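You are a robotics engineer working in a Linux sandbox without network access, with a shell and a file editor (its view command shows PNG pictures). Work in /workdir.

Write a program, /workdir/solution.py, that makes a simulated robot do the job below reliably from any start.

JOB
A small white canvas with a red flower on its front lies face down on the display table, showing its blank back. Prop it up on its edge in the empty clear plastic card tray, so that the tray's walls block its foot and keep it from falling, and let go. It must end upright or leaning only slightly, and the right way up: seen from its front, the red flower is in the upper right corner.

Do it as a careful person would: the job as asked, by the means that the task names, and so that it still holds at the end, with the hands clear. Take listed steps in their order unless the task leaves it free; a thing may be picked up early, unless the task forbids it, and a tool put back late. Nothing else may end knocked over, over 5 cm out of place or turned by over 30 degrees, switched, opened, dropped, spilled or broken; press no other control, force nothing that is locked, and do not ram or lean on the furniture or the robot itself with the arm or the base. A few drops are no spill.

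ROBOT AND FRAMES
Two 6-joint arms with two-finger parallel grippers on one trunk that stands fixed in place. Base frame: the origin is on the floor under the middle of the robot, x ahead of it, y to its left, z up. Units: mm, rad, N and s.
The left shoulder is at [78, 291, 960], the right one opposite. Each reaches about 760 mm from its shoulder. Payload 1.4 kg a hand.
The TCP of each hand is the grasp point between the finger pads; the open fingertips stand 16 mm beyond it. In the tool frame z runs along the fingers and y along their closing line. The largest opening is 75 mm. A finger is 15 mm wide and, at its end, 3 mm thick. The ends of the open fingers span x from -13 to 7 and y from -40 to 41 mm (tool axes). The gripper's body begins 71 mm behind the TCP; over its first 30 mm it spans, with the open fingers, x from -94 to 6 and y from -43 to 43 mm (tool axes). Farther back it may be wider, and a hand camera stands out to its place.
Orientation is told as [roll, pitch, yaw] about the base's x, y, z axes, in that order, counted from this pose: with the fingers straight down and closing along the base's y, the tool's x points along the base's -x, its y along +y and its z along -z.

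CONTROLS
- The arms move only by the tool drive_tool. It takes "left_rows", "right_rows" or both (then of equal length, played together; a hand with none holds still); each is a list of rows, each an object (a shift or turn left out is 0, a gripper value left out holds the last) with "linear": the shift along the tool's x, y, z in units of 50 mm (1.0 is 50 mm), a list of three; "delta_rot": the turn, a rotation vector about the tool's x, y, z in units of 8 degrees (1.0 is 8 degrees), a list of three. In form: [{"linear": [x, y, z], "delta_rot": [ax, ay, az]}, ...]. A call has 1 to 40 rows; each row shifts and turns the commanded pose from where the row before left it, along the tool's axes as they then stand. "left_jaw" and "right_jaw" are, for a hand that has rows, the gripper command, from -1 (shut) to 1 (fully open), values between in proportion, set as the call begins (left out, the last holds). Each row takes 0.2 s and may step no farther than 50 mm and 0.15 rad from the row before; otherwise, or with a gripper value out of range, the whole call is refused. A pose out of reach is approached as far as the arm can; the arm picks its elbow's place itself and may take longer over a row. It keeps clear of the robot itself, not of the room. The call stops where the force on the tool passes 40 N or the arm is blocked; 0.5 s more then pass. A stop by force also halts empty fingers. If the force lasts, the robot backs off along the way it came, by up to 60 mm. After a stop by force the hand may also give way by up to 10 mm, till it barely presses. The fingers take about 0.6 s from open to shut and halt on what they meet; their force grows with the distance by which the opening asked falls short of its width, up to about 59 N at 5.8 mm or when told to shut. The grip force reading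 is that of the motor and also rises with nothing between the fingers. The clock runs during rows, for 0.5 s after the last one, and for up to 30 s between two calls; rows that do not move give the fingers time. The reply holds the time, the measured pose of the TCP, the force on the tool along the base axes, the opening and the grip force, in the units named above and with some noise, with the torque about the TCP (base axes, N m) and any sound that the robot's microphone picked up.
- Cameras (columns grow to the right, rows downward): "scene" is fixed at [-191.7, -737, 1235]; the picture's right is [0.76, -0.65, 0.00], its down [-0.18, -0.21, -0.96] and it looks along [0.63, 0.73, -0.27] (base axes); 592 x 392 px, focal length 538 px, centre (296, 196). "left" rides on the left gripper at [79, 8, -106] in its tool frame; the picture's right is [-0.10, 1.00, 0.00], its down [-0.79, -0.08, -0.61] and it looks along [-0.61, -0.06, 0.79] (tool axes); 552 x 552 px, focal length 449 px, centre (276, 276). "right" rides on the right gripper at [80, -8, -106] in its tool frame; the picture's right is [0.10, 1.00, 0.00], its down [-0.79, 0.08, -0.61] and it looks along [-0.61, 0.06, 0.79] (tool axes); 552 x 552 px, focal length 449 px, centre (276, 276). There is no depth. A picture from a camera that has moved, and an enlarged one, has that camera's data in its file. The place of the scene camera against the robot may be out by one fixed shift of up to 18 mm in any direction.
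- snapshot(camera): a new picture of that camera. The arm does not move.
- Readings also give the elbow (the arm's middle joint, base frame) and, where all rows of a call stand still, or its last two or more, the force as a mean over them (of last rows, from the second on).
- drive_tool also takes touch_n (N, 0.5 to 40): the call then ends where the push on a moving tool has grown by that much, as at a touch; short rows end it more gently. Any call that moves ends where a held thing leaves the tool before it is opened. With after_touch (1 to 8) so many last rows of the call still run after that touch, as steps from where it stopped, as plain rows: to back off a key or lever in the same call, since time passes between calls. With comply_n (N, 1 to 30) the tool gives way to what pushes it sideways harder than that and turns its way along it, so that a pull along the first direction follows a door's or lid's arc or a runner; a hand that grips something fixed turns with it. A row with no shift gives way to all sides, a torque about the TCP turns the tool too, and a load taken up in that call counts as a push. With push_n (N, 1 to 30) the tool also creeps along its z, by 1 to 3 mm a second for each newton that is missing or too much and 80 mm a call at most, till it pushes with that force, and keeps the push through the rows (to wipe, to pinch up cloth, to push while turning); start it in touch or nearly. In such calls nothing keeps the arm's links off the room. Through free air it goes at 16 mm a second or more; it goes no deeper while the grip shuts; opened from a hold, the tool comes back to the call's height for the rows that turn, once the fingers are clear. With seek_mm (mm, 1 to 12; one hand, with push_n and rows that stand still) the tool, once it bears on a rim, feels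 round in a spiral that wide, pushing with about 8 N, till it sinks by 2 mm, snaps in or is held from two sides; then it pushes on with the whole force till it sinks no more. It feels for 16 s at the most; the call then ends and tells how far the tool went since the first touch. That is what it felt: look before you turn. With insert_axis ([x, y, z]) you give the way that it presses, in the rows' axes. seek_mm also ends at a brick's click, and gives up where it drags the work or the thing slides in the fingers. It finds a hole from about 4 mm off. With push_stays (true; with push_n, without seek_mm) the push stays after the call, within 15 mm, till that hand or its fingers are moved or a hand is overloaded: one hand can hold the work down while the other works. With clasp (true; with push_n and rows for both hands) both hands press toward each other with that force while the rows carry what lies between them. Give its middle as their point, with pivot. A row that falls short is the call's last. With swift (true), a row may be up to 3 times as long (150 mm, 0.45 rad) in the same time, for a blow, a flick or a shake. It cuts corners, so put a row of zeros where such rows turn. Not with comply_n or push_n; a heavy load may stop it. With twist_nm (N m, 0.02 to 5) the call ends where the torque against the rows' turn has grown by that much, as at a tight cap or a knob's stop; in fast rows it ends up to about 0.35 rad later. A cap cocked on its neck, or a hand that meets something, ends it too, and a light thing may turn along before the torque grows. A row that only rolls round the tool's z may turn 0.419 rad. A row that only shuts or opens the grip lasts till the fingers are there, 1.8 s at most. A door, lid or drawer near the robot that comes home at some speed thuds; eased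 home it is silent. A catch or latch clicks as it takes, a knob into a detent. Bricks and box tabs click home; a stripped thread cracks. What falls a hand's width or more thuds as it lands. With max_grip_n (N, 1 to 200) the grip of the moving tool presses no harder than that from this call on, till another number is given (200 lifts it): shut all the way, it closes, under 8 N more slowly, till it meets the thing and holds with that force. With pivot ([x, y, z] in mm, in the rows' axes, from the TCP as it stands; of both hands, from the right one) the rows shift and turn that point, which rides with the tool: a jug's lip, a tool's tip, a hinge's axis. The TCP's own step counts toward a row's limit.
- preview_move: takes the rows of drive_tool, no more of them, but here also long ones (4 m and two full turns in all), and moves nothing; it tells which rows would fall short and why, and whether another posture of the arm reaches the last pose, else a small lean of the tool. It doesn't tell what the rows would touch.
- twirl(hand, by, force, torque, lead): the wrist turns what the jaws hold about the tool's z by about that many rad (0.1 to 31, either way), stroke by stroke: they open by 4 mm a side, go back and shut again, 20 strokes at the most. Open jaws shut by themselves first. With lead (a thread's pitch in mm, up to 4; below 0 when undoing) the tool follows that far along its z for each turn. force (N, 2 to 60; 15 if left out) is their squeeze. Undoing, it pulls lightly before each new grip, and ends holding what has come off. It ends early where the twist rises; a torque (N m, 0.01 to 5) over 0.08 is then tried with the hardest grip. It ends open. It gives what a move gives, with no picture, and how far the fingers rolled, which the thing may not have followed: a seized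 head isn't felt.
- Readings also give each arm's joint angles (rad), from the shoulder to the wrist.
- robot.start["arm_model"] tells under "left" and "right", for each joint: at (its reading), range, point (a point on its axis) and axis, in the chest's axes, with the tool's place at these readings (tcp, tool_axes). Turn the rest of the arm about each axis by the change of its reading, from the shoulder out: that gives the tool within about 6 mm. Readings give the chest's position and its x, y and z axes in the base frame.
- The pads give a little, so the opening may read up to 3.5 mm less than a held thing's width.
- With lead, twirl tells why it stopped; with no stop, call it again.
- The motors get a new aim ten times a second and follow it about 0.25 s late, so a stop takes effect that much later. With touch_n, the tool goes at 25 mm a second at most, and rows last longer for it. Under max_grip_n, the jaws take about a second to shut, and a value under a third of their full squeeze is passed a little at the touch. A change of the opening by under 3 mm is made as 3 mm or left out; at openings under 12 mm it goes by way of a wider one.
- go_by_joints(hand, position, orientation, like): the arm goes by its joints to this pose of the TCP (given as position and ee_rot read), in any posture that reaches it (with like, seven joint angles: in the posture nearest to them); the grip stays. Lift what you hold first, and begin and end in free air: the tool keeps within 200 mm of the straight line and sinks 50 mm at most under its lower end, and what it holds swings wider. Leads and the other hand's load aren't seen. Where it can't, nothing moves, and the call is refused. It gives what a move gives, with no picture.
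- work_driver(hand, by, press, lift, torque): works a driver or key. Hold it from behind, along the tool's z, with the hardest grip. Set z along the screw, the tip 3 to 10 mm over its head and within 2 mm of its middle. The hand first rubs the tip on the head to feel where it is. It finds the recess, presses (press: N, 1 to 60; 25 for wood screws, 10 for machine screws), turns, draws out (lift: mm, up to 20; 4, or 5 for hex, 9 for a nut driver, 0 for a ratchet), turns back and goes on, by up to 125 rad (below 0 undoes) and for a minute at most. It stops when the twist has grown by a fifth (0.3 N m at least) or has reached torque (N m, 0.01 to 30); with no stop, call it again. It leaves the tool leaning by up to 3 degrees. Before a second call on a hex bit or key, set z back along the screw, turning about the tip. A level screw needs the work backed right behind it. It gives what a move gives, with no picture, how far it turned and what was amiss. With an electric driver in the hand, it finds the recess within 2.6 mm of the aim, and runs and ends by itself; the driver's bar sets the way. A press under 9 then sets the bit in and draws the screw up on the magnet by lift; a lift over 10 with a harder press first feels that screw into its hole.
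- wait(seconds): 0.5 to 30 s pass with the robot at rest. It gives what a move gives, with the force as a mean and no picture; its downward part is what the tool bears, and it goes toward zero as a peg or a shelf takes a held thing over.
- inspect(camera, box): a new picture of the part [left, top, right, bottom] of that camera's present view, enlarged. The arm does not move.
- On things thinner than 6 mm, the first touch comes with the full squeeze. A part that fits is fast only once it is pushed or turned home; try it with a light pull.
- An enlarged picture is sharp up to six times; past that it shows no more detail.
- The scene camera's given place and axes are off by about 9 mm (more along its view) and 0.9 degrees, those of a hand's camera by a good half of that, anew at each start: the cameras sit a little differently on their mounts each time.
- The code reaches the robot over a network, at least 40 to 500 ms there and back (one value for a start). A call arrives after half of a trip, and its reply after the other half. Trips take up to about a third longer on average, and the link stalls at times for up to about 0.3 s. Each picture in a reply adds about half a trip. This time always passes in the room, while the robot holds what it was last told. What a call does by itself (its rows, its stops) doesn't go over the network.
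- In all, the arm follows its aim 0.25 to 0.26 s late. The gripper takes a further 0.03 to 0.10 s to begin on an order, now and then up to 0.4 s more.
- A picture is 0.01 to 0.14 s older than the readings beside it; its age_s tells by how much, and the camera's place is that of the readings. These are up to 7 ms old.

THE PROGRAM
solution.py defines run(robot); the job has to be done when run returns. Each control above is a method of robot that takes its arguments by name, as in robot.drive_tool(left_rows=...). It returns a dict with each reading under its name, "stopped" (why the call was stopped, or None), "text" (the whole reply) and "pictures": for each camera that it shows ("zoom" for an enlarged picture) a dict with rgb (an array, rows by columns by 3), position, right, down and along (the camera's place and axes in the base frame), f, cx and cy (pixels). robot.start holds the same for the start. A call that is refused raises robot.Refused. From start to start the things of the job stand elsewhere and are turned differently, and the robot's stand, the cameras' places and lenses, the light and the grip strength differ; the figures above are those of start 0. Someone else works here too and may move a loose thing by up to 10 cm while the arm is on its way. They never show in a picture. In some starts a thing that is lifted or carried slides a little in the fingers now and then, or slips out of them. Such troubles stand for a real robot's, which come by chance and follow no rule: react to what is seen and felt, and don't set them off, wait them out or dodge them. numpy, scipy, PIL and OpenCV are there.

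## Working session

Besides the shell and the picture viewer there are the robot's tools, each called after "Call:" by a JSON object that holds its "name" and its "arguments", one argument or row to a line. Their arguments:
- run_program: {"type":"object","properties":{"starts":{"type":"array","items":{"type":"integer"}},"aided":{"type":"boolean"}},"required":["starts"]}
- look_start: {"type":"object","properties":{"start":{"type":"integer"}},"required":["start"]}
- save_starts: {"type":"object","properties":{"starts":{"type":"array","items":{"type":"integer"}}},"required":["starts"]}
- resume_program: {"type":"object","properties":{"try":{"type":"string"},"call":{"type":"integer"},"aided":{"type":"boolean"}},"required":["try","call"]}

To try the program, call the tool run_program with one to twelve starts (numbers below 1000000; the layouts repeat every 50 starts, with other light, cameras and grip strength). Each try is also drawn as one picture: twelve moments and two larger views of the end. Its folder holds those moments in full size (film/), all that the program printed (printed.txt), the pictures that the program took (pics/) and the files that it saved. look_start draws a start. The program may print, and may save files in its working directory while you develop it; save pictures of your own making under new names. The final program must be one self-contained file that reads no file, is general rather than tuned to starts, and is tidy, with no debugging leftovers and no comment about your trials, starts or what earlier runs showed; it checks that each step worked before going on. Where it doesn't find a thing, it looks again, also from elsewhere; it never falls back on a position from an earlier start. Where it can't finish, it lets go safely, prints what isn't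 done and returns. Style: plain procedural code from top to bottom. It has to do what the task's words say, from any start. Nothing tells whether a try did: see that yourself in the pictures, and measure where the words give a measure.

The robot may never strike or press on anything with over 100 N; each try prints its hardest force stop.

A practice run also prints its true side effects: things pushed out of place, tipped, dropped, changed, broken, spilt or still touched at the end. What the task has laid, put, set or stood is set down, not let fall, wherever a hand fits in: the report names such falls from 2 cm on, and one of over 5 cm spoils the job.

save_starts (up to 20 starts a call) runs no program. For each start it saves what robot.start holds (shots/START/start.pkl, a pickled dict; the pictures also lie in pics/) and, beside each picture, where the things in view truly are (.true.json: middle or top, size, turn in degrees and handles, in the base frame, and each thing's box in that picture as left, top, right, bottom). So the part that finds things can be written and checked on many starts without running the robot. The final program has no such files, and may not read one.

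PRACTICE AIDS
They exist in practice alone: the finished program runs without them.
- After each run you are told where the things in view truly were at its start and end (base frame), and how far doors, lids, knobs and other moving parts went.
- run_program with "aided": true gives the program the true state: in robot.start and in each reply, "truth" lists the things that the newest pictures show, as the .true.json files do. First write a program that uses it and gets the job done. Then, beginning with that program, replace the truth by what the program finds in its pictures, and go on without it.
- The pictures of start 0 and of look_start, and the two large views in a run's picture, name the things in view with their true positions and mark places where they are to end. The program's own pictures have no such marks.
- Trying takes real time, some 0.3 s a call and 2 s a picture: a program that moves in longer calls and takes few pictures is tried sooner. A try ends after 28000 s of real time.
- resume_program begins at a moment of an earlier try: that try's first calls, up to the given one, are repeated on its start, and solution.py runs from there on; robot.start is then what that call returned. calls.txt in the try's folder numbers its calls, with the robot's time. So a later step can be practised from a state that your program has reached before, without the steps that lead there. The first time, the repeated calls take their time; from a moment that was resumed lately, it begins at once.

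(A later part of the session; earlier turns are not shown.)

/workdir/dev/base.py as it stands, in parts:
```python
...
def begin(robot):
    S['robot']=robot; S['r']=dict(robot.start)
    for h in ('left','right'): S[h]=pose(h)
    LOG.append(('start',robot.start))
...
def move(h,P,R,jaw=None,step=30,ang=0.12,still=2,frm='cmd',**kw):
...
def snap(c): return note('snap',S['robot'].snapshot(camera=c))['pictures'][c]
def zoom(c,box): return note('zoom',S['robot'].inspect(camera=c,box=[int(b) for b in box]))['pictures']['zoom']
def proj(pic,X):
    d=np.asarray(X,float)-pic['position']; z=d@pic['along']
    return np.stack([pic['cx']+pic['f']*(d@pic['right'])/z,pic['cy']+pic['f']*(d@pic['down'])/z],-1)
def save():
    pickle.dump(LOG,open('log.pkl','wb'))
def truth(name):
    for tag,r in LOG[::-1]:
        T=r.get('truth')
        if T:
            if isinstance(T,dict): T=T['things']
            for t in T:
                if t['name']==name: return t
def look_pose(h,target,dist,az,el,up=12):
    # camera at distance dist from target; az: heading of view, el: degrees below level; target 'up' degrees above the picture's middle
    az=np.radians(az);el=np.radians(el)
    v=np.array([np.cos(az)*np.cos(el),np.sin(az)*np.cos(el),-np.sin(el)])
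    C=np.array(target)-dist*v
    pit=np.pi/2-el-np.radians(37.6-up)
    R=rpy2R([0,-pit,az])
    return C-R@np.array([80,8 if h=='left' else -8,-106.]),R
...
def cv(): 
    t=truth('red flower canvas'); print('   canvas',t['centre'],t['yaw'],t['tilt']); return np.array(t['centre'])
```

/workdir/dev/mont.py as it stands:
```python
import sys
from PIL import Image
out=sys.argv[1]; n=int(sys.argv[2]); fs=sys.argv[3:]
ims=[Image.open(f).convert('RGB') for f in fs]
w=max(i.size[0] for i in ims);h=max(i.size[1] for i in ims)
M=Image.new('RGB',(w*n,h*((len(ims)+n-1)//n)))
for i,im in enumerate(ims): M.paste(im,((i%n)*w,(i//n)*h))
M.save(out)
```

```bash
cd /workdir && cat > dev/e7.py <<'EOF'
def zoom_at(c,pic,X,half):
    u=proj(pic,X); r=pic['f']*half/np.linalg.norm(X-np.array(pic['position']))
    u=np.clip(u,r,552-r)
    return zoom(c,[u[0]-r,u[1]-r,u[0]+r,u[1]+r])
def run(robot):
    begin(robot)
    move('left',*look_pose('left',[630,0,750],450,-35,50,14))
    move('right',*look_pose('right',[630,-20,750],450,25,50,14))
    pl=snap('left'); pr=snap('right')
    C=cv(); t=truth('right card tray'); T=np.array(t['top'])+[0,0,35]
    zoom_at('right',pr,T,125); zoom_at('left',pl,T,125)
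    move('left',*look_pose('left',T+[0,0,20],500,-50,32,18))
    pl=snap('left'); zoom_at('left',pl,T,125)
    save()
EOF
cat dev/base.py dev/e7.py > solution.py
```

```text
(no output)
```

Call:
{"name": "run_program", "arguments": {
  "starts": [1,2,3,4,5,7,11,16,21,25,33,37],
  "aided": true
}}

```text
start 1: the program ran to its end; ended at 7 s after 9 calls; force stops 0; side effects: none; picture: runs/011_start1/film.png
truly, at the start (base frame, mm): red flower canvas middle [593.0, 81.0, 752.0], turned 180.0 degrees; right card tray top [608.0, -35.0, 742.0], turned 9.0 degrees; black loop flower middle [614.0, -313.0, 836.0], turned -89.0 degrees; contact card bundle middle [611.0, -189.0, 773.0], turned -104.0 degrees; right acrylic card tray middle [608.0, -35.0, 785.0], turned 9.0 degrees; picture sign middle [664.0, -202.0, 826.0], turned -104.0 degrees; business card stand middle [611.0, -189.0, 760.0], turned -104.0 degrees; workshop flyer pad middle [693.0, 252.0, 887.0], turned -95.0 degrees; clipboard middle [697.0, 252.0, 889.0], turned -95.0 degrees; small clear bottle middle [634.0, -338.0, 789.0], turned -90.0 degrees
truly, at the end (base frame, mm): red flower canvas middle [593.0, 81.0, 752.0], turned 180.0 degrees; right card tray top [608.0, -35.0, 742.0], turned 9.0 degrees; right acrylic card tray middle [608.0, -35.0, 785.0], turned 9.0 degrees; picture sign middle [664.0, -202.0, 826.0], turned -104.0 degrees; black loop flower middle [614.0, -313.0, 836.0], turned -89.0 degrees; contact card bundle middle [611.0, -189.0, 773.0], turned -104.0 degrees; workshop flyer pad middle [693.0, 252.0, 887.0], turned -95.0 degrees; business card stand middle [611.0, -189.0, 760.0], turned -104.0 degrees; clipboard middle [697.0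, 252.0, 889.0], turned -95.0 degrees; clipboard clip middle [738.0, 249.0, 1015.0], turned to -1.1 degrees (shut -3.0, open 25.0); white dahlia bouquet middle [838.0, -36.0, 988.0], turned -90.0 degrees; wire easel middle [709.0, 251.0, 834.0], turned -95.0 degrees; mixed rose bunch middle [773.0, -316.0, 955.0], turned -90.0 degrees; small clear bottle middle [634.0, -338.0, 789.0], turned -90.0 degrees; wire flower middle [630.0, 419.0, 762.0], turned -90.0 degrees; ribbed blue vase middle [850.0, -56.0, 863.0], turned -90.0 degrees
truly, parts that move: clipboard clip turns from -3 (shut) to 25 (open) degrees: -1.1 at the start, -1.1 to -1.1 on the way, -1.1 at the end
move left [ 475.85   98.17 1015.62] err [ 1.15 -0.77  0.58] rot [-0.11 -0.54  0.29] F [4.4, -3.1, 2.7] w 75.1 stop None t 2.4 []
move right [ 461.14  -89.91 1015.62] err [-1.94 -0.39  3.48] rot [ 0.06 -0.65 -0.37] F [-5.9, -3.1, -4.6] w 75.1 stop None t 4.6 []
   canvas [593.0, 81.0, 752.0] 180.0 90
move left [ 411.94  186.21 1028.58] err [-2.24  1.39 -7.68] rot [0.56 1.31 0.29] F [-1.0, -0.5, -2.1] w 75.1 stop None t 6.9 []

start 2: the program ran to its end; ended at 7 s after 9 calls; force stops 0; side effects: none; picture: runs/011_start2/film.png
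truly, at the start (base frame, mm): red flower canvas middle [643.0, 81.0, 752.0], turned 180.0 degrees; black loop flower middle [664.0, -313.0, 836.0], turned -89.0 degrees; contact card bundle middle [661.0, -189.0, 773.0], turned -104.0 degrees; right acrylic card tray middle [656.0, -46.0, 785.0], turned 158.0 degrees; business card stand middle [661.0, -189.0, 760.0], turned -104.0 degrees; picture sign middle [714.0, -202.0, 826.0], turned -104.0 degrees
truly, at the end (base frame, mm): red flower canvas middle [643.0, 81.0, 752.0], turned 180.0 degrees; right card tray top [656.0, -46.0, 742.0], turned 158.0 degrees; right acrylic card tray middle [656.0, -46.0, 785.0], turned 158.0 degrees; workshop flyer pad middle [743.0, 252.0, 887.0], turned -95.0 degrees; clipboard middle [747.0, 252.0, 889.0], turned -95.0 degrees; black loop flower middle [664.0, -313.0, 836.0], turned -89.0 degrees; clipboard clip middle [788.0, 249.0, 1015.0], turned to -1.1 degrees (shut -3.0, open 25.0); contact card bundle middle [661.0, -189.0, 773.0], turned -104.0 degrees; picture sign middle [714.0, -202.0, 826.0], turned -104.0 degrees; business card stand middle [661.0, -189.0, 760.0], turned -104.0 degrees; wire easel middle [759.0, 251.0, 834.0], turned -95.0 degrees; white dahlia bouquet middle [888.0, -36.0, 988.0], turned -90.0 degrees; small clear bottle middle [684.0, -338.0, 789.0], turned -90.0 degrees; wire flower middle [680.0, 419.0, 762.0], turned -90.0 degrees; mixed rose bunch middle [823.0, -316.0, 955.0], turned -90.0 degrees
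truly, parts that move: clipboard clip turns from -3 (shut) to 25 (open) degrees: -1.1 at the start, -1.1 to -1.1 on the way, -1.1 at the end
move left [ 475.85   98.17 1015.62] err [ 1.45 -0.17  1.98] rot [-0.34 -1.15 -0.01] F [-7.5, 2.7, -4.1] w 74.9 stop None t 2.2 []
move right [ 461.14  -89.91 1015.62] err [-0.14  0.71  5.18] rot [ 0.28 -0.61 -0.02] F [-3.3, -0.8, -0.9] w 74.9 stop None t 4.3 []
   canvas [643.0, 81.0, 752.0] 180.0 90
move left [ 459.94  175.21 1028.58] err [ 0.66  0.39 -5.38] rot [0.33 0.69 0.25] F [5.1, -0.3, 2.0] w 74.9 stop None t 6.5 []

start 3: the program ran to its end; ended at 13 s after 9 calls; force stops 0; side effects: none; picture: runs/011_start3/film.png
truly, at the start (base frame, mm): red flower canvas middle [592.0, -19.0, 752.0], turned 180.0 degrees; right card tray top [611.0, -166.0, 742.0], turned -167.0 degrees; black loop flower middle [614.0, -413.0, 836.0], turned -89.0 degrees; right acrylic card tray middle [611.0, -166.0, 785.0], turned -167.0 degrees; contact card bundle middle [611.0, -289.0, 773.0], turned -104.0 degrees; wire flower middle [580.0, 416.0, 771.0], turned -102.0 degrees; picture sign middle [664.0, -302.0, 826.0], turned -104.0 degrees; business card stand middle [611.0, -289.0, 760.0], turned -104.0 degrees; potted scarlet roses middle [635.0, 509.0, 813.0], turned -90.0 degrees; wire flower middle [630.0, 319.0, 762.0], turned -90.0 degrees; wire flower middle [580.0, 679.0, 766.0], turned -89.0 degrees
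truly, at the end (base frame, mm): red flower canvas middle [592.0, -19.0, 752.0], turned 180.0 degrees; right card tray top [611.0, -166.0, 742.0], turned -167.0 degrees; right acrylic card tray middle [611.0, -166.0, 785.0], turned -167.0 degrees; workshop flyer pad middle [693.0, 152.0, 887.0], turned -95.0 degrees; clipboard middle [696.0, 152.0, 889.0], turned -95.0 degrees; clipboard clip middle [738.0, 149.0, 1015.0], turned to -1.1 degrees (shut -3.0, open 25.0); picture sign middle [664.0, -302.0, 826.0], turned -104.0 degrees; contact card bundle middle [611.0, -289.0, 773.0], turned -104.0 degrees; white dahlia bouquet middle [838.0, -136.0, 988.0], turned -90.0 degrees; business card stand middle [611.0, -289.0, 760.0], turned -104.0 degrees; black loop flower middle [614.0, -413.0, 836.0], turned -89.0 degrees; wire easel middle [709.0, 151.0, 834.0], turned -95.0 degrees; ribbed blue vase middle [850.0, -156.0, 863.0], turned -90.0 degrees; wire flower middle [630.0, 319.0, 762.0], turned -90.0 degrees
truly, parts that move: clipboard clip turns from -3 (shut) to 25 (open) degrees: -1.1 at the start, -1.1 to -1.1 on the way, -1.1 at the end
move left [ 475.85   98.17 1015.62] err [ 0.35  2.43 -1.32] rot [-0.35 -0.02  0.43] F [5.5, -2.6, 2.5] w 74.9 stop None t 3.8 []
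move right [ 461.14  -89.91 1015.62] err [-0.64 -0.49  3.78] rot [ 0.51 -0.44 -0.34] F [-6.8, -3.8, -2.9] w 74.9 stop None t 6.5 []
   canvas [592.0, -19.0, 752.0] 180.0 90
move left [ 414.94   55.21 1028.58] err [ -4.04   3.69 -14.58] rot [1.18 2.16 0.64] F [-2.0, 1.5, -3.8] w 74.9 stop None t 11.2 []

start 4: the program ran to its end; ended at 8 s after 9 calls; force stops 0; side effects: none; picture: runs/011_start4/film.png
truly, at the start (base frame, mm): red flower canvas middle [643.0, 31.0, 752.0], turned 180.0 degrees; right card tray top [666.0, -102.0, 742.0], turned 145.0 degrees; right acrylic card tray middle [666.0, -102.0, 785.0], turned 145.0 degrees; contact card bundle middle [661.0, -239.0, 773.0], turned -104.0 degrees; black loop flower middle [664.0, -363.0, 836.0], turned -89.0 degrees; business card stand middle [661.0, -239.0, 760.0], turned -104.0 degrees; picture sign middle [714.0, -252.0, 826.0], turned -104.0 degrees
truly, at the end (base frame, mm): red flower canvas middle [643.0, 31.0, 752.0], turned 180.0 degrees; right card tray top [666.0, -102.0, 742.0], turned 145.0 degrees; workshop flyer pad middle [743.0, 202.0, 887.0], turned -95.0 degrees; clipboard middle [747.0, 202.0, 889.0], turned -95.0 degrees; right acrylic card tray middle [666.0, -102.0, 785.0], turned 145.0 degrees; clipboard clip middle [788.0, 199.0, 1015.0], turned to -1.1 degrees (shut -3.0, open 25.0); contact card bundle middle [661.0, -239.0, 773.0], turned -104.0 degrees; picture sign middle [714.0, -252.0, 826.0], turned -104.0 degrees; black loop flower middle [664.0, -363.0, 836.0], turned -89.0 degrees; wire easel middle [759.0, 201.0, 834.0], turned -95.0 degrees; business card stand middle [661.0, -239.0, 760.0], turned -104.0 degrees; white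 dahlia bouquet middle [888.0, -86.0, 988.0], turned -90.0 degrees; wire flower middle [680.0, 369.0, 762.0], turned -90.0 degrees
truly, parts that move: clipboard clip turns from -3 (shut) to 25 (open) degrees: -1.1 at the start, -1.1 to -1.1 on the way, -1.1 at the end
move left [ 475.85   98.17 1015.62] err [12.55 -7.57  3.38] rot [-1.62 -4.1   0.22] F [-10.8, 4.0, -7.7] w 75.0 stop None t 2.6 []
move right [ 461.14  -89.91 1015.62] err [-1.54  0.11  3.18] rot [ 0.04 -0.35 -0.11] F [-5.6, -2.5, -3.6] w 75.0 stop None t 4.8 []
   canvas [643.0, 31.0, 752.0] 180.0 90
move left [ 469.94  119.21 1028.58] err [ 1.76 -2.31  0.62] rot [ 0.07 -0.06  0.28] F [6.3, -1.7, 3.4] w 75.0 stop None t 7.3 []

start 5: the program ran to its end; ended at 10 s after 9 calls; force stops 0; side effects: none; picture: runs/011_start5/film.png
truly, at the start (base frame, mm): red flower canvas middle [643.0, 31.0, 752.0], turned 180.0 degrees; right card tray top [640.0, -105.0, 742.0], turned 88.0 degrees; right acrylic card tray middle [640.0, -105.0, 785.0], turned 88.0 degrees; contact card bundle middle [661.0, -239.0, 773.0], turned -104.0 degrees; black loop flower middle [664.0, -363.0, 836.0], turned -89.0 degrees; business card stand middle [661.0, -239.0, 760.0], turned -104.0 degrees; picture sign middle [714.0, -252.0, 826.0], turned -104.0 degrees; workshop flyer pad middle [743.0, 202.0, 887.0], turned -95.0 degrees
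truly, at the end (base frame, mm): red flower canvas middle [643.0, 31.0, 752.0], turned 180.0 degrees; right card tray top [640.0, -105.0, 742.0], turned 88.0 degrees; right acrylic card tray middle [640.0, -105.0, 785.0], turned 88.0 degrees; workshop flyer pad middle [743.0, 202.0, 887.0], turned -95.0 degrees; clipboard middle [747.0, 202.0, 889.0], turned -95.0 degrees; contact card bundle middle [661.0, -239.0, 773.0], turned -104.0 degrees; picture sign middle [714.0, -252.0, 826.0], turned -104.0 degrees; clipboard clip middle [788.0, 199.0, 1015.0], turned to -1.1 degrees (shut -3.0, open 25.0); black loop flower middle [664.0, -363.0, 836.0], turned -89.0 degrees; business card stand middle [661.0, -239.0, 760.0], turned -104.0 degrees; wire easel middle [759.0, 201.0, 834.0], turned -95.0 degrees; white dahlia bouquet middle [888.0, -86.0, 988.0], turned -90.0 degrees; wire flower middle [680.0, 369.0, 762.0], turned -90.0 degrees; small clear bottle middle [684.0, -388.0, 789.0], turned -90.0 degrees
truly, parts that move: clipboard clip turns from -3 (shut) to 25 (open) degrees: -1.1 at the start, -1.1 to -1.1 on the way, -1.1 at the end
move left [ 475.85   98.17 1015.62] err [-1.95 -0.07  2.38] rot [-0.13 -0.66 -0.04] F [-7.6, 2.9, -3.6] w 75.0 stop None t 2.3 []
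move right [ 461.14  -89.91 1015.62] err [-2.84  1.51  2.38] rot [-0.06 -0.14  0.06] F [-9.4, -4.0, -5.4] w 75.0 stop None t 4.7 []
   canvas [643.0, 31.0, 752.0] 180.0 90
move left [ 443.94  116.21 1028.58] err [-0.24 -0.41 -2.48] rot [0.39 0.62 0.21] F [4.3, -2.5, 3.1] w 75.0 stop None t 8.5 []

start 7: the program ran to its end; ended at 8 s after 9 calls; force stops 0; side effects: none; picture: runs/011_start7/film.png
truly, at the start (base frame, mm): red flower canvas middle [593.0, 31.0, 752.0], turned 180.0 degrees; right card tray top [600.0, -105.0, 742.0], turned 144.0 degrees; contact card bundle middle [611.0, -239.0, 773.0], turned -104.0 degrees; right acrylic card tray middle [600.0, -105.0, 785.0], turned 144.0 degrees; picture sign middle [664.0, -252.0, 826.0], turned -104.0 degrees; business card stand middle [611.0, -239.0, 760.0], turned -104.0 degrees; workshop flyer pad middle [693.0, 202.0, 887.0], turned -95.0 degrees; clipboard middle [697.0, 202.0, 889.0], turned -95.0 degrees; small clear bottle middle [634.0, -388.0, 789.0], turned -90.0 degrees; clipboard clip middle [738.0, 199.0, 1015.0], turned to -1.1 degrees (shut -3.0, open 25.0); wire easel middle [709.0, 201.0, 834.0], turned -95.0 degrees
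truly, at the end (base frame, mm): red flower canvas middle [593.0, 31.0, 752.0], turned 180.0 degrees; right card tray top [600.0, -105.0, 742.0], turned 144.0 degrees; right acrylic card tray middle [600.0, -105.0, 785.0], turned 144.0 degrees; picture sign middle [664.0, -252.0, 826.0], turned -104.0 degrees; contact card bundle middle [611.0, -239.0, 773.0], turned -104.0 degrees; workshop flyer pad middle [693.0, 202.0, 887.0], turned -95.0 degrees; clipboard middle [697.0, 202.0, 889.0], turned -95.0 degrees; black loop flower middle [614.0, -363.0, 836.0], turned -89.0 degrees; business card stand middle [611.0, -239.0, 760.0], turned -104.0 degrees; clipboard clip middle [738.0, 199.0, 1015.0], turned to -1.1 degrees (shut -3.0, open 25.0); white dahlia bouquet middle [838.0, -86.0, 988.0], turned -90.0 degrees; wire easel middle [709.0, 201.0, 834.0], turned -95.0 degrees; mixed rose bunch middle [773.0, -366.0, 955.0], turned -90.0 degrees; small clear bottle middle [634.0, -388.0, 789.0], turned -90.0 degrees; ribbed blue vase middle [850.0, -106.0, 863.0], turned -90.0 degrees; wire flower middle [630.0, 369.0, 762.0], turned -90.0 degrees
truly, parts that move: clipboard clip turns from -3 (shut) to 25 (open) degrees: -1.1 at the start, -1.1 to -1.1 on the way, -1.1 at the end
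move left [ 475.85   98.17 1015.62] err [11.05 -4.27  0.88] rot [-1.02 -2.98  0.27] F [-8.5, 3.6, -6.2] w 75.0 stop None t 2.2 []
move right [ 461.14  -89.91 1015.62] err [-0.64  1.51  1.08] rot [ 0.58 -0.47 -0.32] F [-5.0, -2.7, -3.6] w 75.0 stop None t 4.5 []
   canvas [593.0, 31.0, 752.0] 180.0 90
move left [ 403.94  116.21 1028.58] err [ 2.36 -1.21 -2.18] rot [0.59 0.74 0.47] F [4.5, -2.6, 3.1] w 75.0 stop None t 7.5 []

start 11: the program ran to its end; ended at 8 s after 9 calls; force stops 0; side effects: none; picture: runs/011_start11/film.png
truly, at the start (base frame, mm): red flower canvas middle [592.0, -19.0, 752.0], turned 180.0 degrees; right card tray top [661.0, -154.0, 742.0], turned 90.0 degrees; contact card bundle middle [611.0, -289.0, 773.0], turned -104.0 degrees; black loop flower middle [614.0, -413.0, 836.0], turned -89.0 degrees; business card stand middle [611.0, -289.0, 760.0], turned -104.0 degrees; picture sign middle [664.0, -302.0, 826.0], turned -104.0 degrees; right acrylic card tray middle [661.0, -154.0, 785.0], turned 90.0 degrees; workshop flyer pad middle [693.0, 152.0, 887.0], turned -95.0 degrees
truly, at the end (base frame, mm): red flower canvas middle [592.0, -19.0, 752.0], turned 180.0 degrees; right card tray top [661.0, -154.0, 742.0], turned 90.0 degrees; workshop flyer pad middle [693.0, 152.0, 887.0], turned -95.0 degrees; clipboard middle [696.0, 152.0, 889.0], turned -95.0 degrees; clipboard clip middle [738.0, 149.0, 1015.0], turned to -1.1 degrees (shut -3.0, open 25.0); right acrylic card tray middle [661.0, -154.0, 785.0], turned 90.0 degrees; wire easel middle [709.0, 151.0, 834.0], turned -95.0 degrees; picture sign middle [664.0, -302.0, 826.0], turned -104.0 degrees; contact card bundle middle [611.0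, -289.0, 773.0], turned -104.0 degrees; white dahlia bouquet middle [838.0, -136.0, 988.0], turned -90.0 degrees; business card stand middle [611.0, -289.0, 760.0], turned -104.0 degrees; black loop flower middle [614.0, -413.0, 836.0], turned -89.0 degrees; wire flower middle [630.0, 319.0, 762.0], turned -90.0 degrees; ribbed blue vase middle [850.0, -156.0, 863.0], turned -90.0 degrees; wire flower middle [580.0, 416.0, 771.0], turned -102.0 degrees
truly, parts that move: clipboard clip turns from -3 (shut) to 25 (open) degrees: -1.1 at the start, -1.1 to -1.1 on the way, -1.1 at the end
move left [ 475.85   98.17 1015.62] err [-1.65  0.73  3.78] rot [ 0.12 -0.69  0.54] F [-6.1, 2.0, -0.9] w 75.1 stop None t 2.6 []
move right [ 461.14  -89.91 1015.62] err [-0.24 -1.09  3.68] rot [ 0.14 -0.3  -0.48] F [-3.4, -3.2, -1.9] w 75.1 stop None t 5.0 []
   canvas [592.0, -19.0, 752.0] 180.0 90
move left [ 464.94   67.21 1028.58] err [ 1.16  1.89 -4.28] rot [0.46 0.81 0.54] F [4.3, -1.7, 1.7] w 75.1 stop None t 7.5 []

start 16: the program ran to its end; ended at 9 s after 9 calls; force stops 0; side effects: none; picture: runs/011_start16/film.png
truly, at the start (base frame, mm): red flower canvas middle [643.0, 81.0, 752.0], turned 180.0 degrees; right card tray top [679.0, -60.0, 742.0], turned -149.0 degrees; black loop flower middle [664.0, -313.0, 836.0], turned -89.0 degrees; contact card bundle middle [661.0, -189.0, 773.0], turned -104.0 degrees; business card stand middle [661.0, -189.0, 760.0], turned -104.0 degrees; picture sign middle [714.0, -202.0, 826.0], turned -104.0 degrees; right acrylic card tray middle [679.0, -60.0, 785.0], turned -149.0 degrees
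truly, at the end (base frame, mm): red flower canvas middle [643.0, 81.0, 752.0], turned 180.0 degrees; right card tray top [679.0, -60.0, 742.0], turned -149.0 degrees; workshop flyer pad middle [743.0, 252.0, 887.0], turned -95.0 degrees; clipboard middle [747.0, 252.0, 889.0], turned -95.0 degrees; clipboard clip middle [788.0, 249.0, 1015.0], turned to -1.1 degrees (shut -3.0, open 25.0); black loop flower middle [664.0, -313.0, 836.0], turned -89.0 degrees; contact card bundle middle [661.0, -189.0, 773.0], turned -104.0 degrees; picture sign middle [714.0, -202.0, 826.0], turned -104.0 degrees; right acrylic card tray middle [679.0, -60.0, 785.0], turned -149.0 degrees; business card stand middle [661.0, -189.0, 760.0], turned -104.0 degrees; wire easel middle [759.0, 251.0, 834.0], turned -95.0 degrees; white dahlia bouquet middle [888.0, -36.0, 988.0], turned -90.0 degrees; wire flower middle [680.0, 419.0, 762.0], turned -90.0 degrees; small clear bottle middle [684.0, -338.0, 789.0], turned -90.0 degrees; mixed rose bunch middle [823.0, -316.0, 955.0], turned -90.0 degrees
truly, parts that move: clipboard clip turns from -3 (shut) to 25 (open) degrees: -1.1 at the start, -1.1 to -1.1 on the way, -1.1 at the end
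move left [ 475.85   98.17 1015.62] err [ 34.65 -17.57  12.48] rot [-4.51 -9.43  0.17] F [-10.9, 5.0, -9.8] w 75.0 stop None t 2.6 []
move right [ 461.14  -89.91 1015.62] err [-0.94  1.91  3.08] rot [ 0.36 -0.51 -0.04] F [-6.2, -3.6, -3.8] w 75.0 stop None t 4.9 []
   canvas [643.0, 81.0, 752.0] 180.0 90
move left [ 482.94  161.21 1028.58] err [ 1.36  0.59 -3.68] rot [0.66 1.1  0.35] F [8.6, -1.4, 3.8] w 75.0 stop None t 7.9 []

start 21: the program ran to its end; ended at 9 s after 9 calls; force stops 0; side effects: none; picture: runs/011_start21/film.png
truly, at the start (base frame, mm): red flower canvas middle [593.0, 31.0, 752.0], turned 180.0 degrees; right card tray top [634.0, -110.0, 742.0], turned 151.0 degrees; contact card bundle middle [611.0, -239.0, 773.0], turned -104.0 degrees; black loop flower middle [614.0, -363.0, 836.0], turned -89.0 degrees; right acrylic card tray middle [634.0, -110.0, 785.0], turned 151.0 degrees; picture sign middle [664.0, -252.0, 826.0], turned -104.0 degrees; business card stand middle [611.0, -239.0, 760.0], turned -104.0 degrees; workshop flyer pad middle [693.0, 202.0, 887.0], turned -95.0 degrees; clipboard middle [697.0, 202.0, 889.0], turned -95.0 degrees; clipboard clip middle [738.0, 199.0, 1015.0], turned to -1.1 degrees (shut -3.0, open 25.0); wire easel middle [709.0, 201.0, 834.0], turned -95.0 degrees
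truly, at the end (base frame, mm): red flower canvas middle [593.0, 31.0, 752.0], turned 180.0 degrees; right card tray top [634.0, -110.0, 742.0], turned 151.0 degrees; right acrylic card tray middle [634.0, -110.0, 785.0], turned 151.0 degrees; workshop flyer pad middle [693.0, 202.0, 887.0], turned -95.0 degrees; clipboard middle [697.0, 202.0, 889.0], turned -95.0 degrees; clipboard clip middle [738.0, 199.0, 1015.0], turned to -1.1 degrees (shut -3.0, open 25.0); picture sign middle [664.0, -252.0, 826.0], turned -104.0 degrees; contact card bundle middle [611.0, -239.0, 773.0], turned -104.0 degrees; black loop flower middle [614.0, -363.0, 836.0], turned -89.0 degrees; business card stand middle [611.0, -239.0, 760.0], turned -104.0 degrees; white dahlia bouquet middle [838.0, -86.0, 988.0], turned -90.0 degrees; wire easel middle [709.0, 201.0, 834.0], turned -95.0 degrees; mixed rose bunch middle [773.0, -366.0, 955.0], turned -90.0 degrees; small clear bottle middle [634.0, -388.0, 789.0], turned -90.0 degrees; wire flower middle [630.0, 369.0, 762.0], turned -90.0 degrees; ribbed blue vase middle [850.0, -106.0, 863.0], turned -90.0 degrees
truly, parts that move: clipboard clip turns from -3 (shut) to 25 (open) degrees: -1.1 at the start, -1.1 to -1.1 on the way, -1.1 at the end
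move left [ 475.85   98.17 1015.62] err [-0.95  0.23  1.88] rot [ 0.01 -0.27  0.16] F [-5.1, 1.5, -3.0] w 75.0 stop None t 2.2 []
move right [ 461.14  -89.91 1015.62] err [-2.64  0.61  2.58] rot [-0.13 -0.24 -0.26] F [-6.7, -3.5, -4.2] w 75.0 stop None t 4.6 []
   canvas [593.0, 31.0, 752.0] 180.0 90
move left [ 437.94  111.21 1028.58] err [ 0.76 -0.31 -0.08] rot [0.34 0.05 0.24] F [4.1, -2.8, 2.9] w 75.0 stop None t 7.9 []

start 25: the program ran to its end; ended at 8 s after 9 calls; force stops 0; side effects: none; picture: runs/011_start25/film.png
truly, at the start (base frame, mm): red flower canvas middle [642.0, 81.0, 752.0], turned -180.0 degrees; right card tray top [751.0, -10.0, 742.0], turned 1.0 degrees
truly, at the end (base frame, mm): red flower canvas middle [642.0, 81.0, 752.0], turned -180.0 degrees; right card tray top [751.0, -10.0, 742.0], turned 1.0 degrees; clipboard clip middle [788.0, 249.0, 1015.0], turned to -1.1 degrees (shut -3.0, open 25.0); workshop flyer pad middle [743.0, 252.0, 887.0], turned -95.0 degrees; clipboard middle [747.0, 252.0, 889.0], turned -95.0 degrees; wire easel middle [759.0, 251.0, 834.0], turned -95.0 degrees; black loop flower middle [664.0, -313.0, 836.0], turned -89.0 degrees; contact card bundle middle [661.0, -189.0, 773.0], turned -104.0 degrees; picture sign middle [714.0, -202.0, 826.0], turned -104.0 degrees; business card stand middle [661.0, -189.0, 760.0], turned -104.0 degrees; wire flower middle [680.0, 419.0, 762.0], turned -90.0 degrees; right acrylic card tray middle [751.0, -10.0, 785.0], turned 1.0 degrees; white dahlia bouquet middle [888.0, -36.0, 988.0], turned -90.0 degrees; wire flower middle [630.0, 516.0, 771.0], turned -102.0 degrees; small clear bottle middle [684.0, -338.0, 789.0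], turned -90.0 degrees; pink flower card middle [899.0, 431.0, 1107.0], turned -90.0 degrees
truly, parts that move: clipboard clip turns from -3 (shut) to 25 (open) degrees: -1.1 at the start, -1.1 to -1.1 on the way, -1.1 at the end
move left [ 475.85   98.17 1015.62] err [-0.35  0.13 -9.12] rot [0.94 0.96 0.05] F [10.8, -5.0, 5.0] w 75.0 stop None t 2.2 []
move right [ 461.14  -89.91 1015.62] err [-0.74  0.51  4.68] rot [-0.04 -0.57 -0.22] F [-6.3, -2.3, -3.4] w 75.0 stop None t 4.6 []
   canvas [642.0, 81.0, 752.0] -180.0 90
move left [ 554.94  211.21 1028.58] err [-0.84  1.69 -8.78] rot [0.47 1.41 0.3 ] F [-3.4, 0.5, -2.7] w 75.0 stop None t 7.5 []

start 33: the program ran to its end; ended at 8 s after 9 calls; force stops 0; side effects: none; picture: runs/011_start33/film.png
truly, at the start (base frame, mm): red flower canvas middle [642.0, -19.0, 752.0], turned -180.0 degrees; right card tray top [751.0, -110.0, 742.0], turned 1.0 degrees; contact card bundle middle [661.0, -289.0, 773.0], turned -104.0 degrees
truly, at the end (base frame, mm): red flower canvas middle [642.0, -19.0, 752.0], turned -180.0 degrees; right card tray top [751.0, -110.0, 742.0], turned 1.0 degrees; workshop flyer pad middle [743.0, 152.0, 887.0], turned -95.0 degrees; clipboard middle [746.0, 152.0, 889.0], turned -95.0 degrees; clipboard clip middle [788.0, 149.0, 1015.0], turned to -1.1 degrees (shut -3.0, open 25.0); wire easel middle [759.0, 151.0, 834.0], turned -95.0 degrees; wire flower middle [680.0, 319.0, 762.0], turned -90.0 degrees; contact card bundle middle [661.0, -289.0, 773.0], turned -104.0 degrees; picture sign middle [714.0, -302.0, 826.0], turned -104.0 degrees; right acrylic card tray middle [751.0, -110.0, 785.0], turned 1.0 degrees; business card stand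 middle [661.0, -289.0, 760.0], turned -104.0 degrees; wire flower middle [630.0, 416.0, 771.0], turned -102.0 degrees; black loop flower middle [664.0, -413.0, 836.0], turned -89.0 degrees; white dahlia bouquet middle [888.0, -136.0, 988.0], turned -90.0 degrees; pink flower card middle [899.0, 331.0, 1107.0], turned -90.0 degrees; green flower card middle [875.0, 389.0, 1019.0], turned -90.0 degrees
truly, parts that move: clipboard clip turns from -3 (shut) to 25 (open) degrees: -1.1 at the start, -1.1 to -1.1 on the way, -1.1 at the end
move left [ 475.85   98.17 1015.62] err [ 21.05 -10.37   5.58] rot [-2.53 -5.77  0.26] F [-10.6, 6.2, -7.7] w 75.0 stop None t 2.6 []
move right [ 461.14  -89.91 1015.62] err [ 1.06 -0.99  4.08] rot [ 0.26 -0.56 -0.48] F [0.0, -1.4, 1.3] w 75.0 stop None t 5.0 []
   canvas [642.0, -19.0, 752.0] -180.0 90
move left [ 554.94  111.21 1028.58] err [-0.84  0.39 -5.88] rot [0.36 0.84 0.18] F [10.6, -2.9, 5.1] w 75.0 stop None t 7.6 []

start 37: the program ran to its end; ended at 7 s after 9 calls; force stops 0; side effects: none; picture: runs/011_start37/film.png
truly, at the start (base frame, mm): red flower canvas middle [592.0, 31.0, 752.0], turned -180.0 degrees; right card tray top [701.0, -60.0, 742.0], turned 1.0 degrees; contact card bundle middle [611.0, -239.0, 773.0], turned -104.0 degrees; black loop flower middle [614.0, -363.0, 836.0], turned -89.0 degrees; picture sign middle [664.0, -252.0, 826.0], turned -104.0 degrees; business card stand middle [611.0, -239.0, 760.0], turned -104.0 degrees
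truly, at the end (base frame, mm): red flower canvas middle [592.0, 31.0, 752.0], turned -180.0 degrees; right card tray top [701.0, -60.0, 742.0], turned 1.0 degrees; workshop flyer pad middle [693.0, 202.0, 887.0], turned -95.0 degrees; clipboard clip middle [738.0, 199.0, 1015.0], turned to -1.1 degrees (shut -3.0, open 25.0); clipboard middle [697.0, 202.0, 889.0], turned -95.0 degrees; wire easel middle [709.0, 201.0, 834.0], turned -95.0 degrees; picture sign middle [664.0, -252.0, 826.0], turned -104.0 degrees; contact card bundle middle [611.0, -239.0, 773.0], turned -104.0 degrees; black loop flower middle [614.0, -363.0, 836.0], turned -89.0 degrees; business card stand middle [611.0, -239.0, 760.0], turned -104.0 degrees; right acrylic card tray middle [701.0, -60.0, 785.0], turned 1.0 degrees; wire flower middle [630.0, 369.0, 762.0], turned -90.0 degrees; white dahlia bouquet middle [838.0, -86.0, 988.0], turned -90.0 degrees; wire flower middle [580.0, 466.0, 771.0], turned -102.0 degrees; pink flower card middle [849.0, 381.0, 1107.0], turned -90.0 degrees; green flower card middle [825.0, 439.0, 1019.0], turned -90.0 degrees
truly, parts that move: clipboard clip turns from -3 (shut) to 25 (open) degrees: -1.1 at the start, -1.1 to -1.1 on the way, -1.1 at the end
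move left [ 475.85   98.17 1015.62] err [0.05 0.23 3.68] rot [-0.27 -1.05  0.34] F [-6.9, 2.6, -3.4] w 75.1 stop None t 2.6 []
move right [ 461.14  -89.91 1015.62] err [0.86 3.11 7.88] rot [ 0.38 -1.07 -0.22] F [0.5, 1.9, 2.9] w 75.1 stop None t 4.8 []
   canvas [592.0, 31.0, 752.0] -180.0 90
move left [ 504.94  161.21 1028.58] err [ 0.76  1.19 -3.48] rot [0.59 0.56 0.69] F [5.9, -0.6, 0.8] w 75.1 stop None t 7.2 []
```

```bash
cd /workdir && python3 -c "
import pickle
for s in (16,33,1):
    L=pickle.load(open(f'runs/011_start{s}/log.pkl','rb'))
    print(L[0][1]['left_position'],L[0][1]['right_position'],L[0][1]['left_joint angles'])
    print(L[1][1]['text'][:330]); print(L[1][1]['left_joint angles'],L[2][1]['left_position'],L[2][1]['left_joint angles'])
"; ls runs/011_start1/pics; python3 dev/mont.py pics/m1.png 4 $(for s in 2 7 11 33; do ls runs/011_start$s/pics/*{3_left,4_right,5_zoom,9_zoom}.png; done); python3 -c "
from PIL import Image
i=Image.open('/workdir/pics/m1.png');i.resize((1800,1800),Image.LANCZOS).save('/workdir/pics/m1.png')"
```

```text
[254.6, 96.7, 1022.4] [305.1, -132.0, 986.5] [0.702, 0.162, 0.0, 1.482, 1.489, 1.562, 0.7]
time: 2.6
left_position: [510.5, 80.6, 1028.1]
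left_ee_rot: [0.033, -0.466, -0.62]
left_wrist_force: [-10.9, 5.0, -9.8]
left_mean force: [-10.38, 4.16, -8.19]
left_wrist_torque: [-0.49, -1.07, 0.0]
left_width: 75.0
left_gripper_force: 0.0
left_joint angles: [0.452, 0.803, 0.0, 0.517, 1.358, 1.529, -0.148]
left_elbow: [249.1, 208
[0.452, 0.803, 0.0, 0.517, 1.358, 1.529, -0.148] [511.4, 80.2, 1028.6] [0.452, 0.805, 0.0, 0.511, 1.356, 1.529, -0.148]
[262.6, 78.7, 986.5] [287.7, -169.2, 986.1] [0.733, 0.216, 0.0, 1.555, 1.36, 1.574, 0.731]
time: 2.6
left_position: [496.9, 87.8, 1021.2]
left_ee_rot: [0.023, -0.394, -0.614]
left_wrist_force: [-10.6, 6.2, -7.7]
left_mean force: [-10.19, 4.26, -6.83]
left_wrist_torque: [-0.32, -0.72, 0.04]
left_width: 75.0
left_gripper_force: 0.0
left_joint angles: [0.452, 0.805, 0.0, 0.525, 1.419, 1.531, -0.15]
left_elbow: [248.9, 20
[0.452, 0.805, 0.0, 0.525, 1.419, 1.531, -0.15] [498.7, 87.0, 1025.3] [0.452, 0.805, 0.0, 0.51, 1.417, 1.531, -0.15]
[298.4, 150.2, 986.3] [308.3, -128.8, 986.6] [0.492, 0.182, 0.0, 1.602, 1.358, 1.578, 0.489]
time: 2.4
left_position: [477.0, 97.4, 1016.2]
left_ee_rot: [0.004, -0.295, -0.607]
left_wrist_force: [4.4, -3.1, 2.7]
left_mean force: [0.79, -0.52, 0.75]
left_wrist_torque: [0.0, 0.01, 0.06]
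left_width: 75.1
left_gripper_force: 0.1
left_joint angles: [0.45, 0.822, 0.0, 0.496, 1.531, 1.529, -0.15]
left_elbow: [252.2, 207.0, 113
[0.45, 0.822, 0.0, 0.496, 1.531, 1.529, -0.15] [476.2, 97.8, 1014.6] [0.45, 0.822, 0.0, 0.501, 1.531, 1.529, -0.15]
000_left.json
000_left.png
000_right.json
000_right.png
000_scene.json
000_scene.png
003_left.json
003_left.png
004_right.json
004_right.png
005_zoom.json
005_zoom.png
006_zoom.json
006_zoom.png
009_left.json
009_left.png
010_zoom.json
010_zoom.pngls: cannot access 'runs/011_start2/pics/*9_zoom.png': No such file or directory
ls: cannot access 'runs/011_start7/pics/*9_zoom.png': No such file or directory
ls: cannot access 'runs/011_start11/pics/*3_left.png': No such file or directory
ls: cannot access 'runs/011_start11/pics/*4_right.png': No such file or directory
ls: cannot access 'runs/011_start11/pics/*5_zoom.png': No such file or directory
ls: cannot access 'runs/011_start11/pics/*9_zoom.png': No such file or directory
ls: cannot access 'runs/011_start33/pics/*3_left.png': No such file or directory
ls: cannot access 'runs/011_start33/pics/*4_right.png': No such file or directory
ls: cannot access 'runs/011_start33/pics/*5_zoom.png': No such file or directory
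ls: cannot access 'runs/011_start33/pics/*9_zoom.png': No such file or directory
```

View /workdir/pics/m1.png

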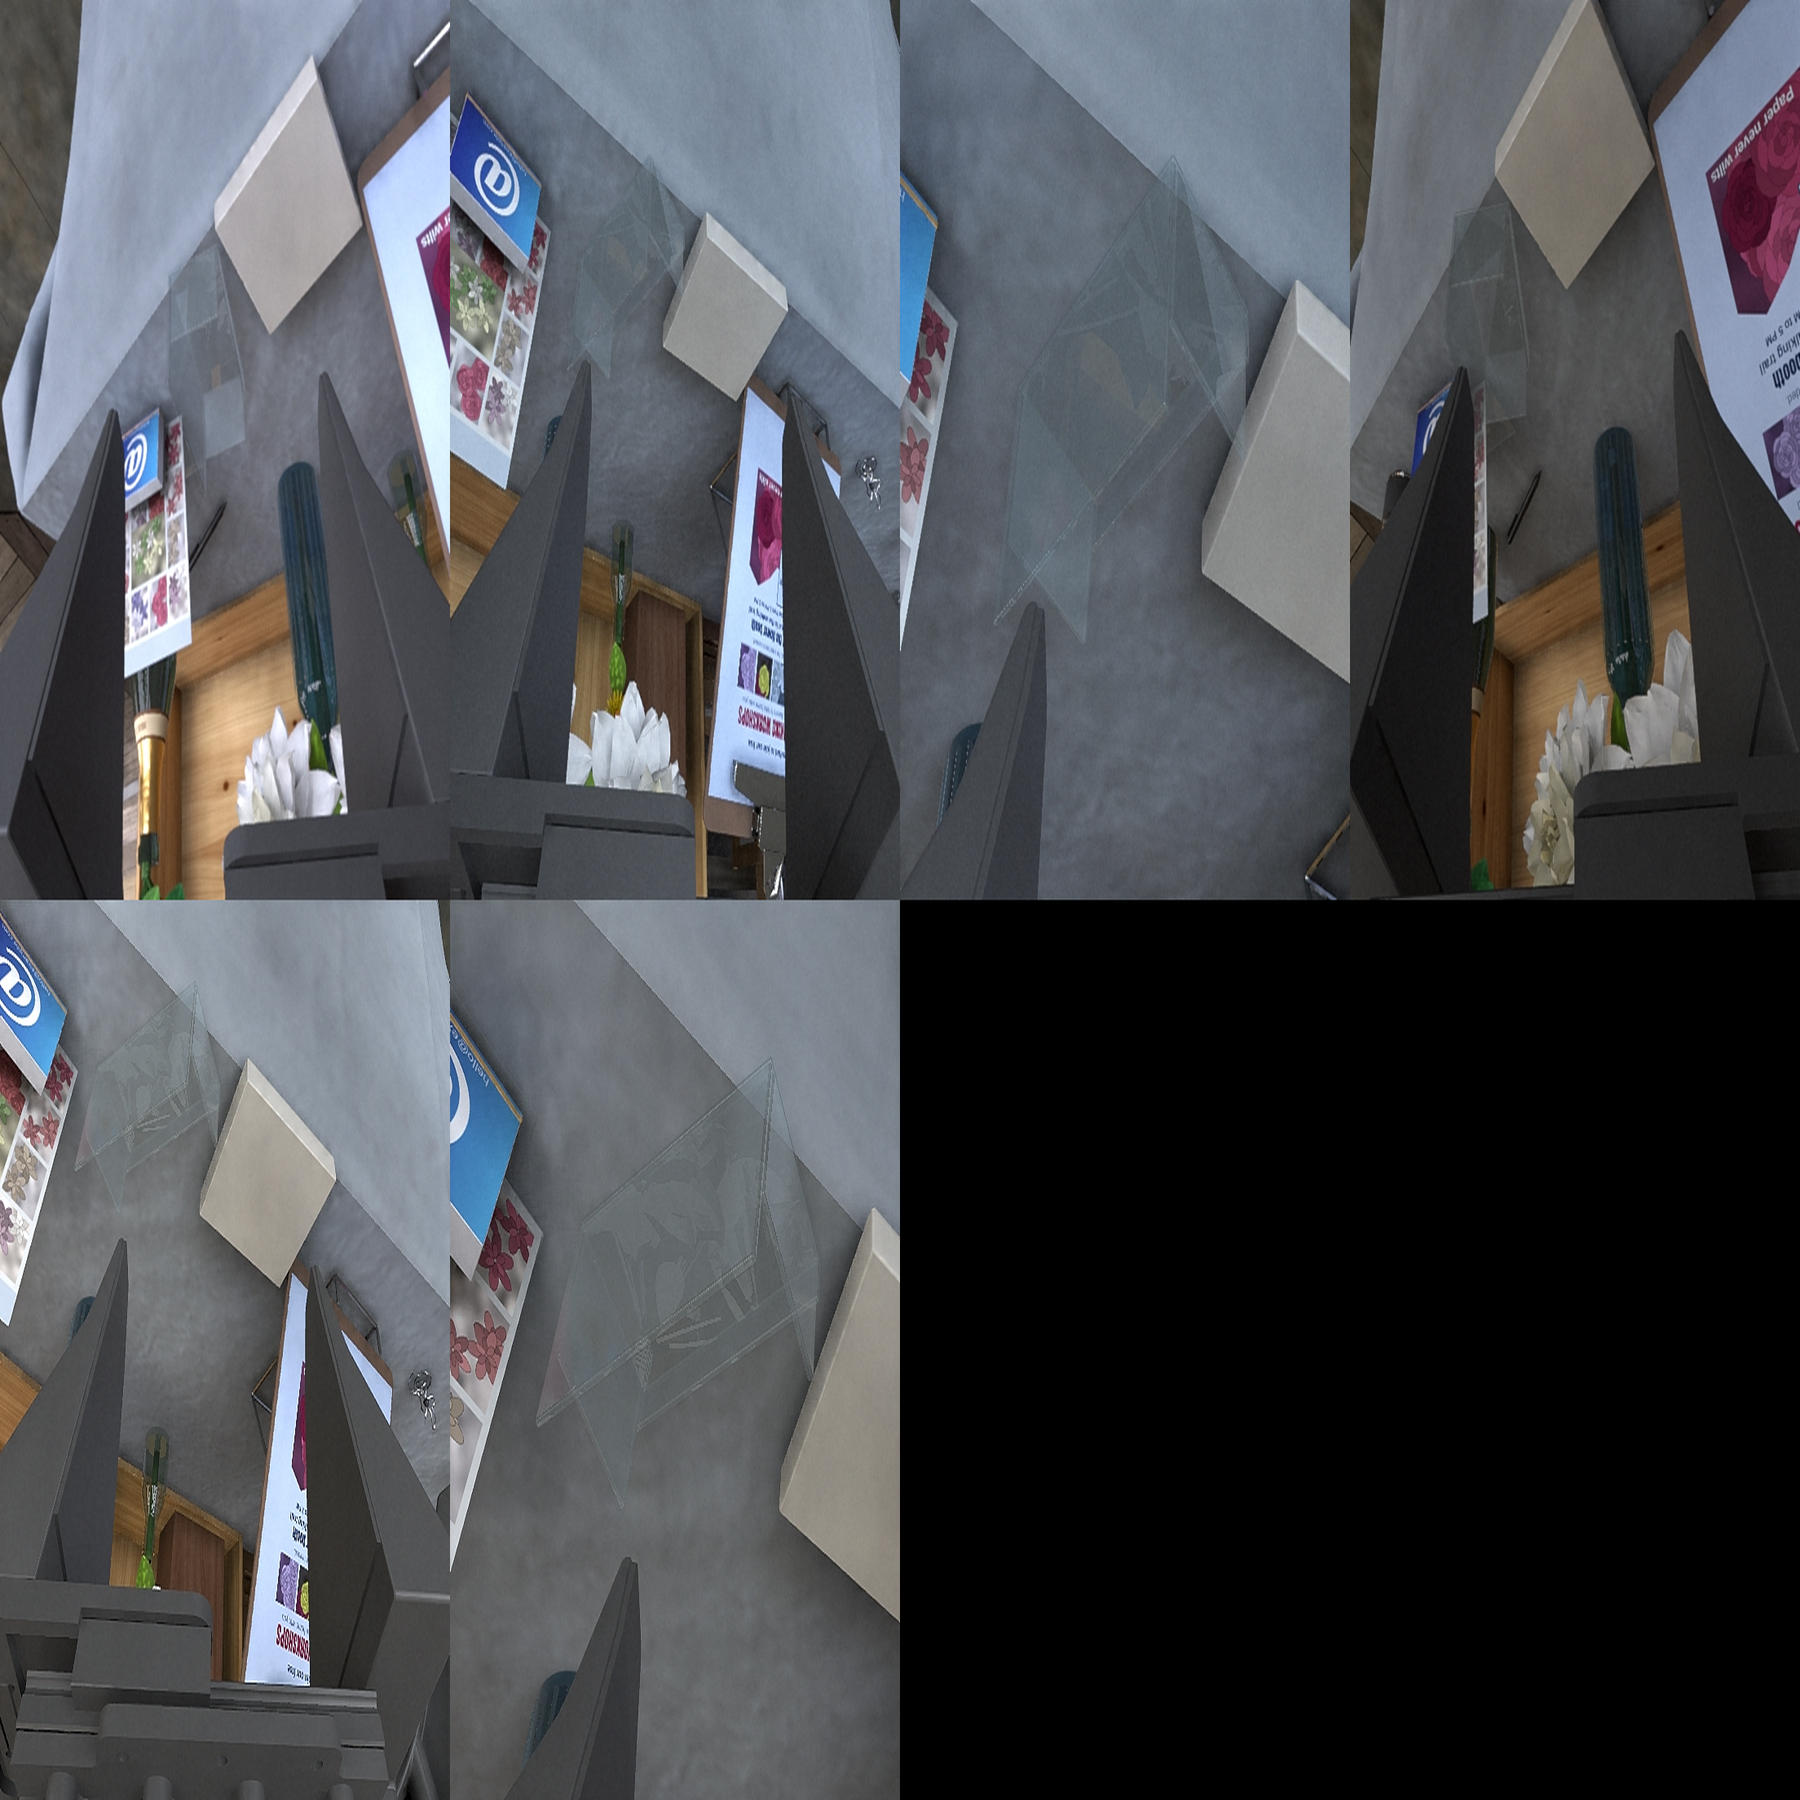

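```bash
cd /workdir && cat > dev/data.py <<'EOF'
import pickle,glob,numpy as np
def load(d):
    """list of (camera, kind, picture, truth dict, readings)"""
    L=pickle.load(open(d+'/log.pkl','rb')); out=[]; T={}; cur={}; last=None
    for tag,r in L:
        cur={**cur,**{k:v for k,v in r.items() if k not in('pictures','truth','text')}}
        for t in r.get('truth') or []: T={**T,t['name']:t}
        if tag in('snap','zoom'):
            for k,p in r['pictures'].items():
                h=min(('left','right'),key=lambda h:np.linalg.norm(np.array(cur[h+'_position'])-p['position']))
                out.append((h,tag,p,T,cur))
    return out
def runs(n): return sorted(glob.glob(f'/workdir/runs/{n}_start*'),key=lambda s:int(s.split('start')[1]))
EOF
cat > dev/v4.py <<'EOF'
import sys,cv2; from data import *
rows=[]
for s in (2,7,33):
    D=load(f'/workdir/runs/011_start{s}'); ims=[]
    for i in (2,5):
        a=D[i][2]['rgb'].astype(np.float32); l=np.log(a+10)
        y=l.mean(2); c=l[...,1]-l[...,0]*0.75-l[...,2]*0.25
        hp=lambda v,s,k:np.clip(128+k*(cv2.GaussianBlur(v,(0,0),s)-cv2.medianBlur(np.clip((v-np.median(v))*k/2+128,0,255).astype(np.uint8),71)*2./k+256./k-np.median(v)),0,255).astype(np.uint8)
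        ims+=[hp(y,0.8,700),hp(c,1.5,2000)]
    rows.append(np.hstack(ims))
cv2.imwrite('/workdir/pics/m1.png',cv2.resize(np.vstack(rows),None,fx=.8,fy=.8,interpolation=cv2.INTER_AREA))
EOF
cd dev && python3 v4.py
```

```text
(no output)
```

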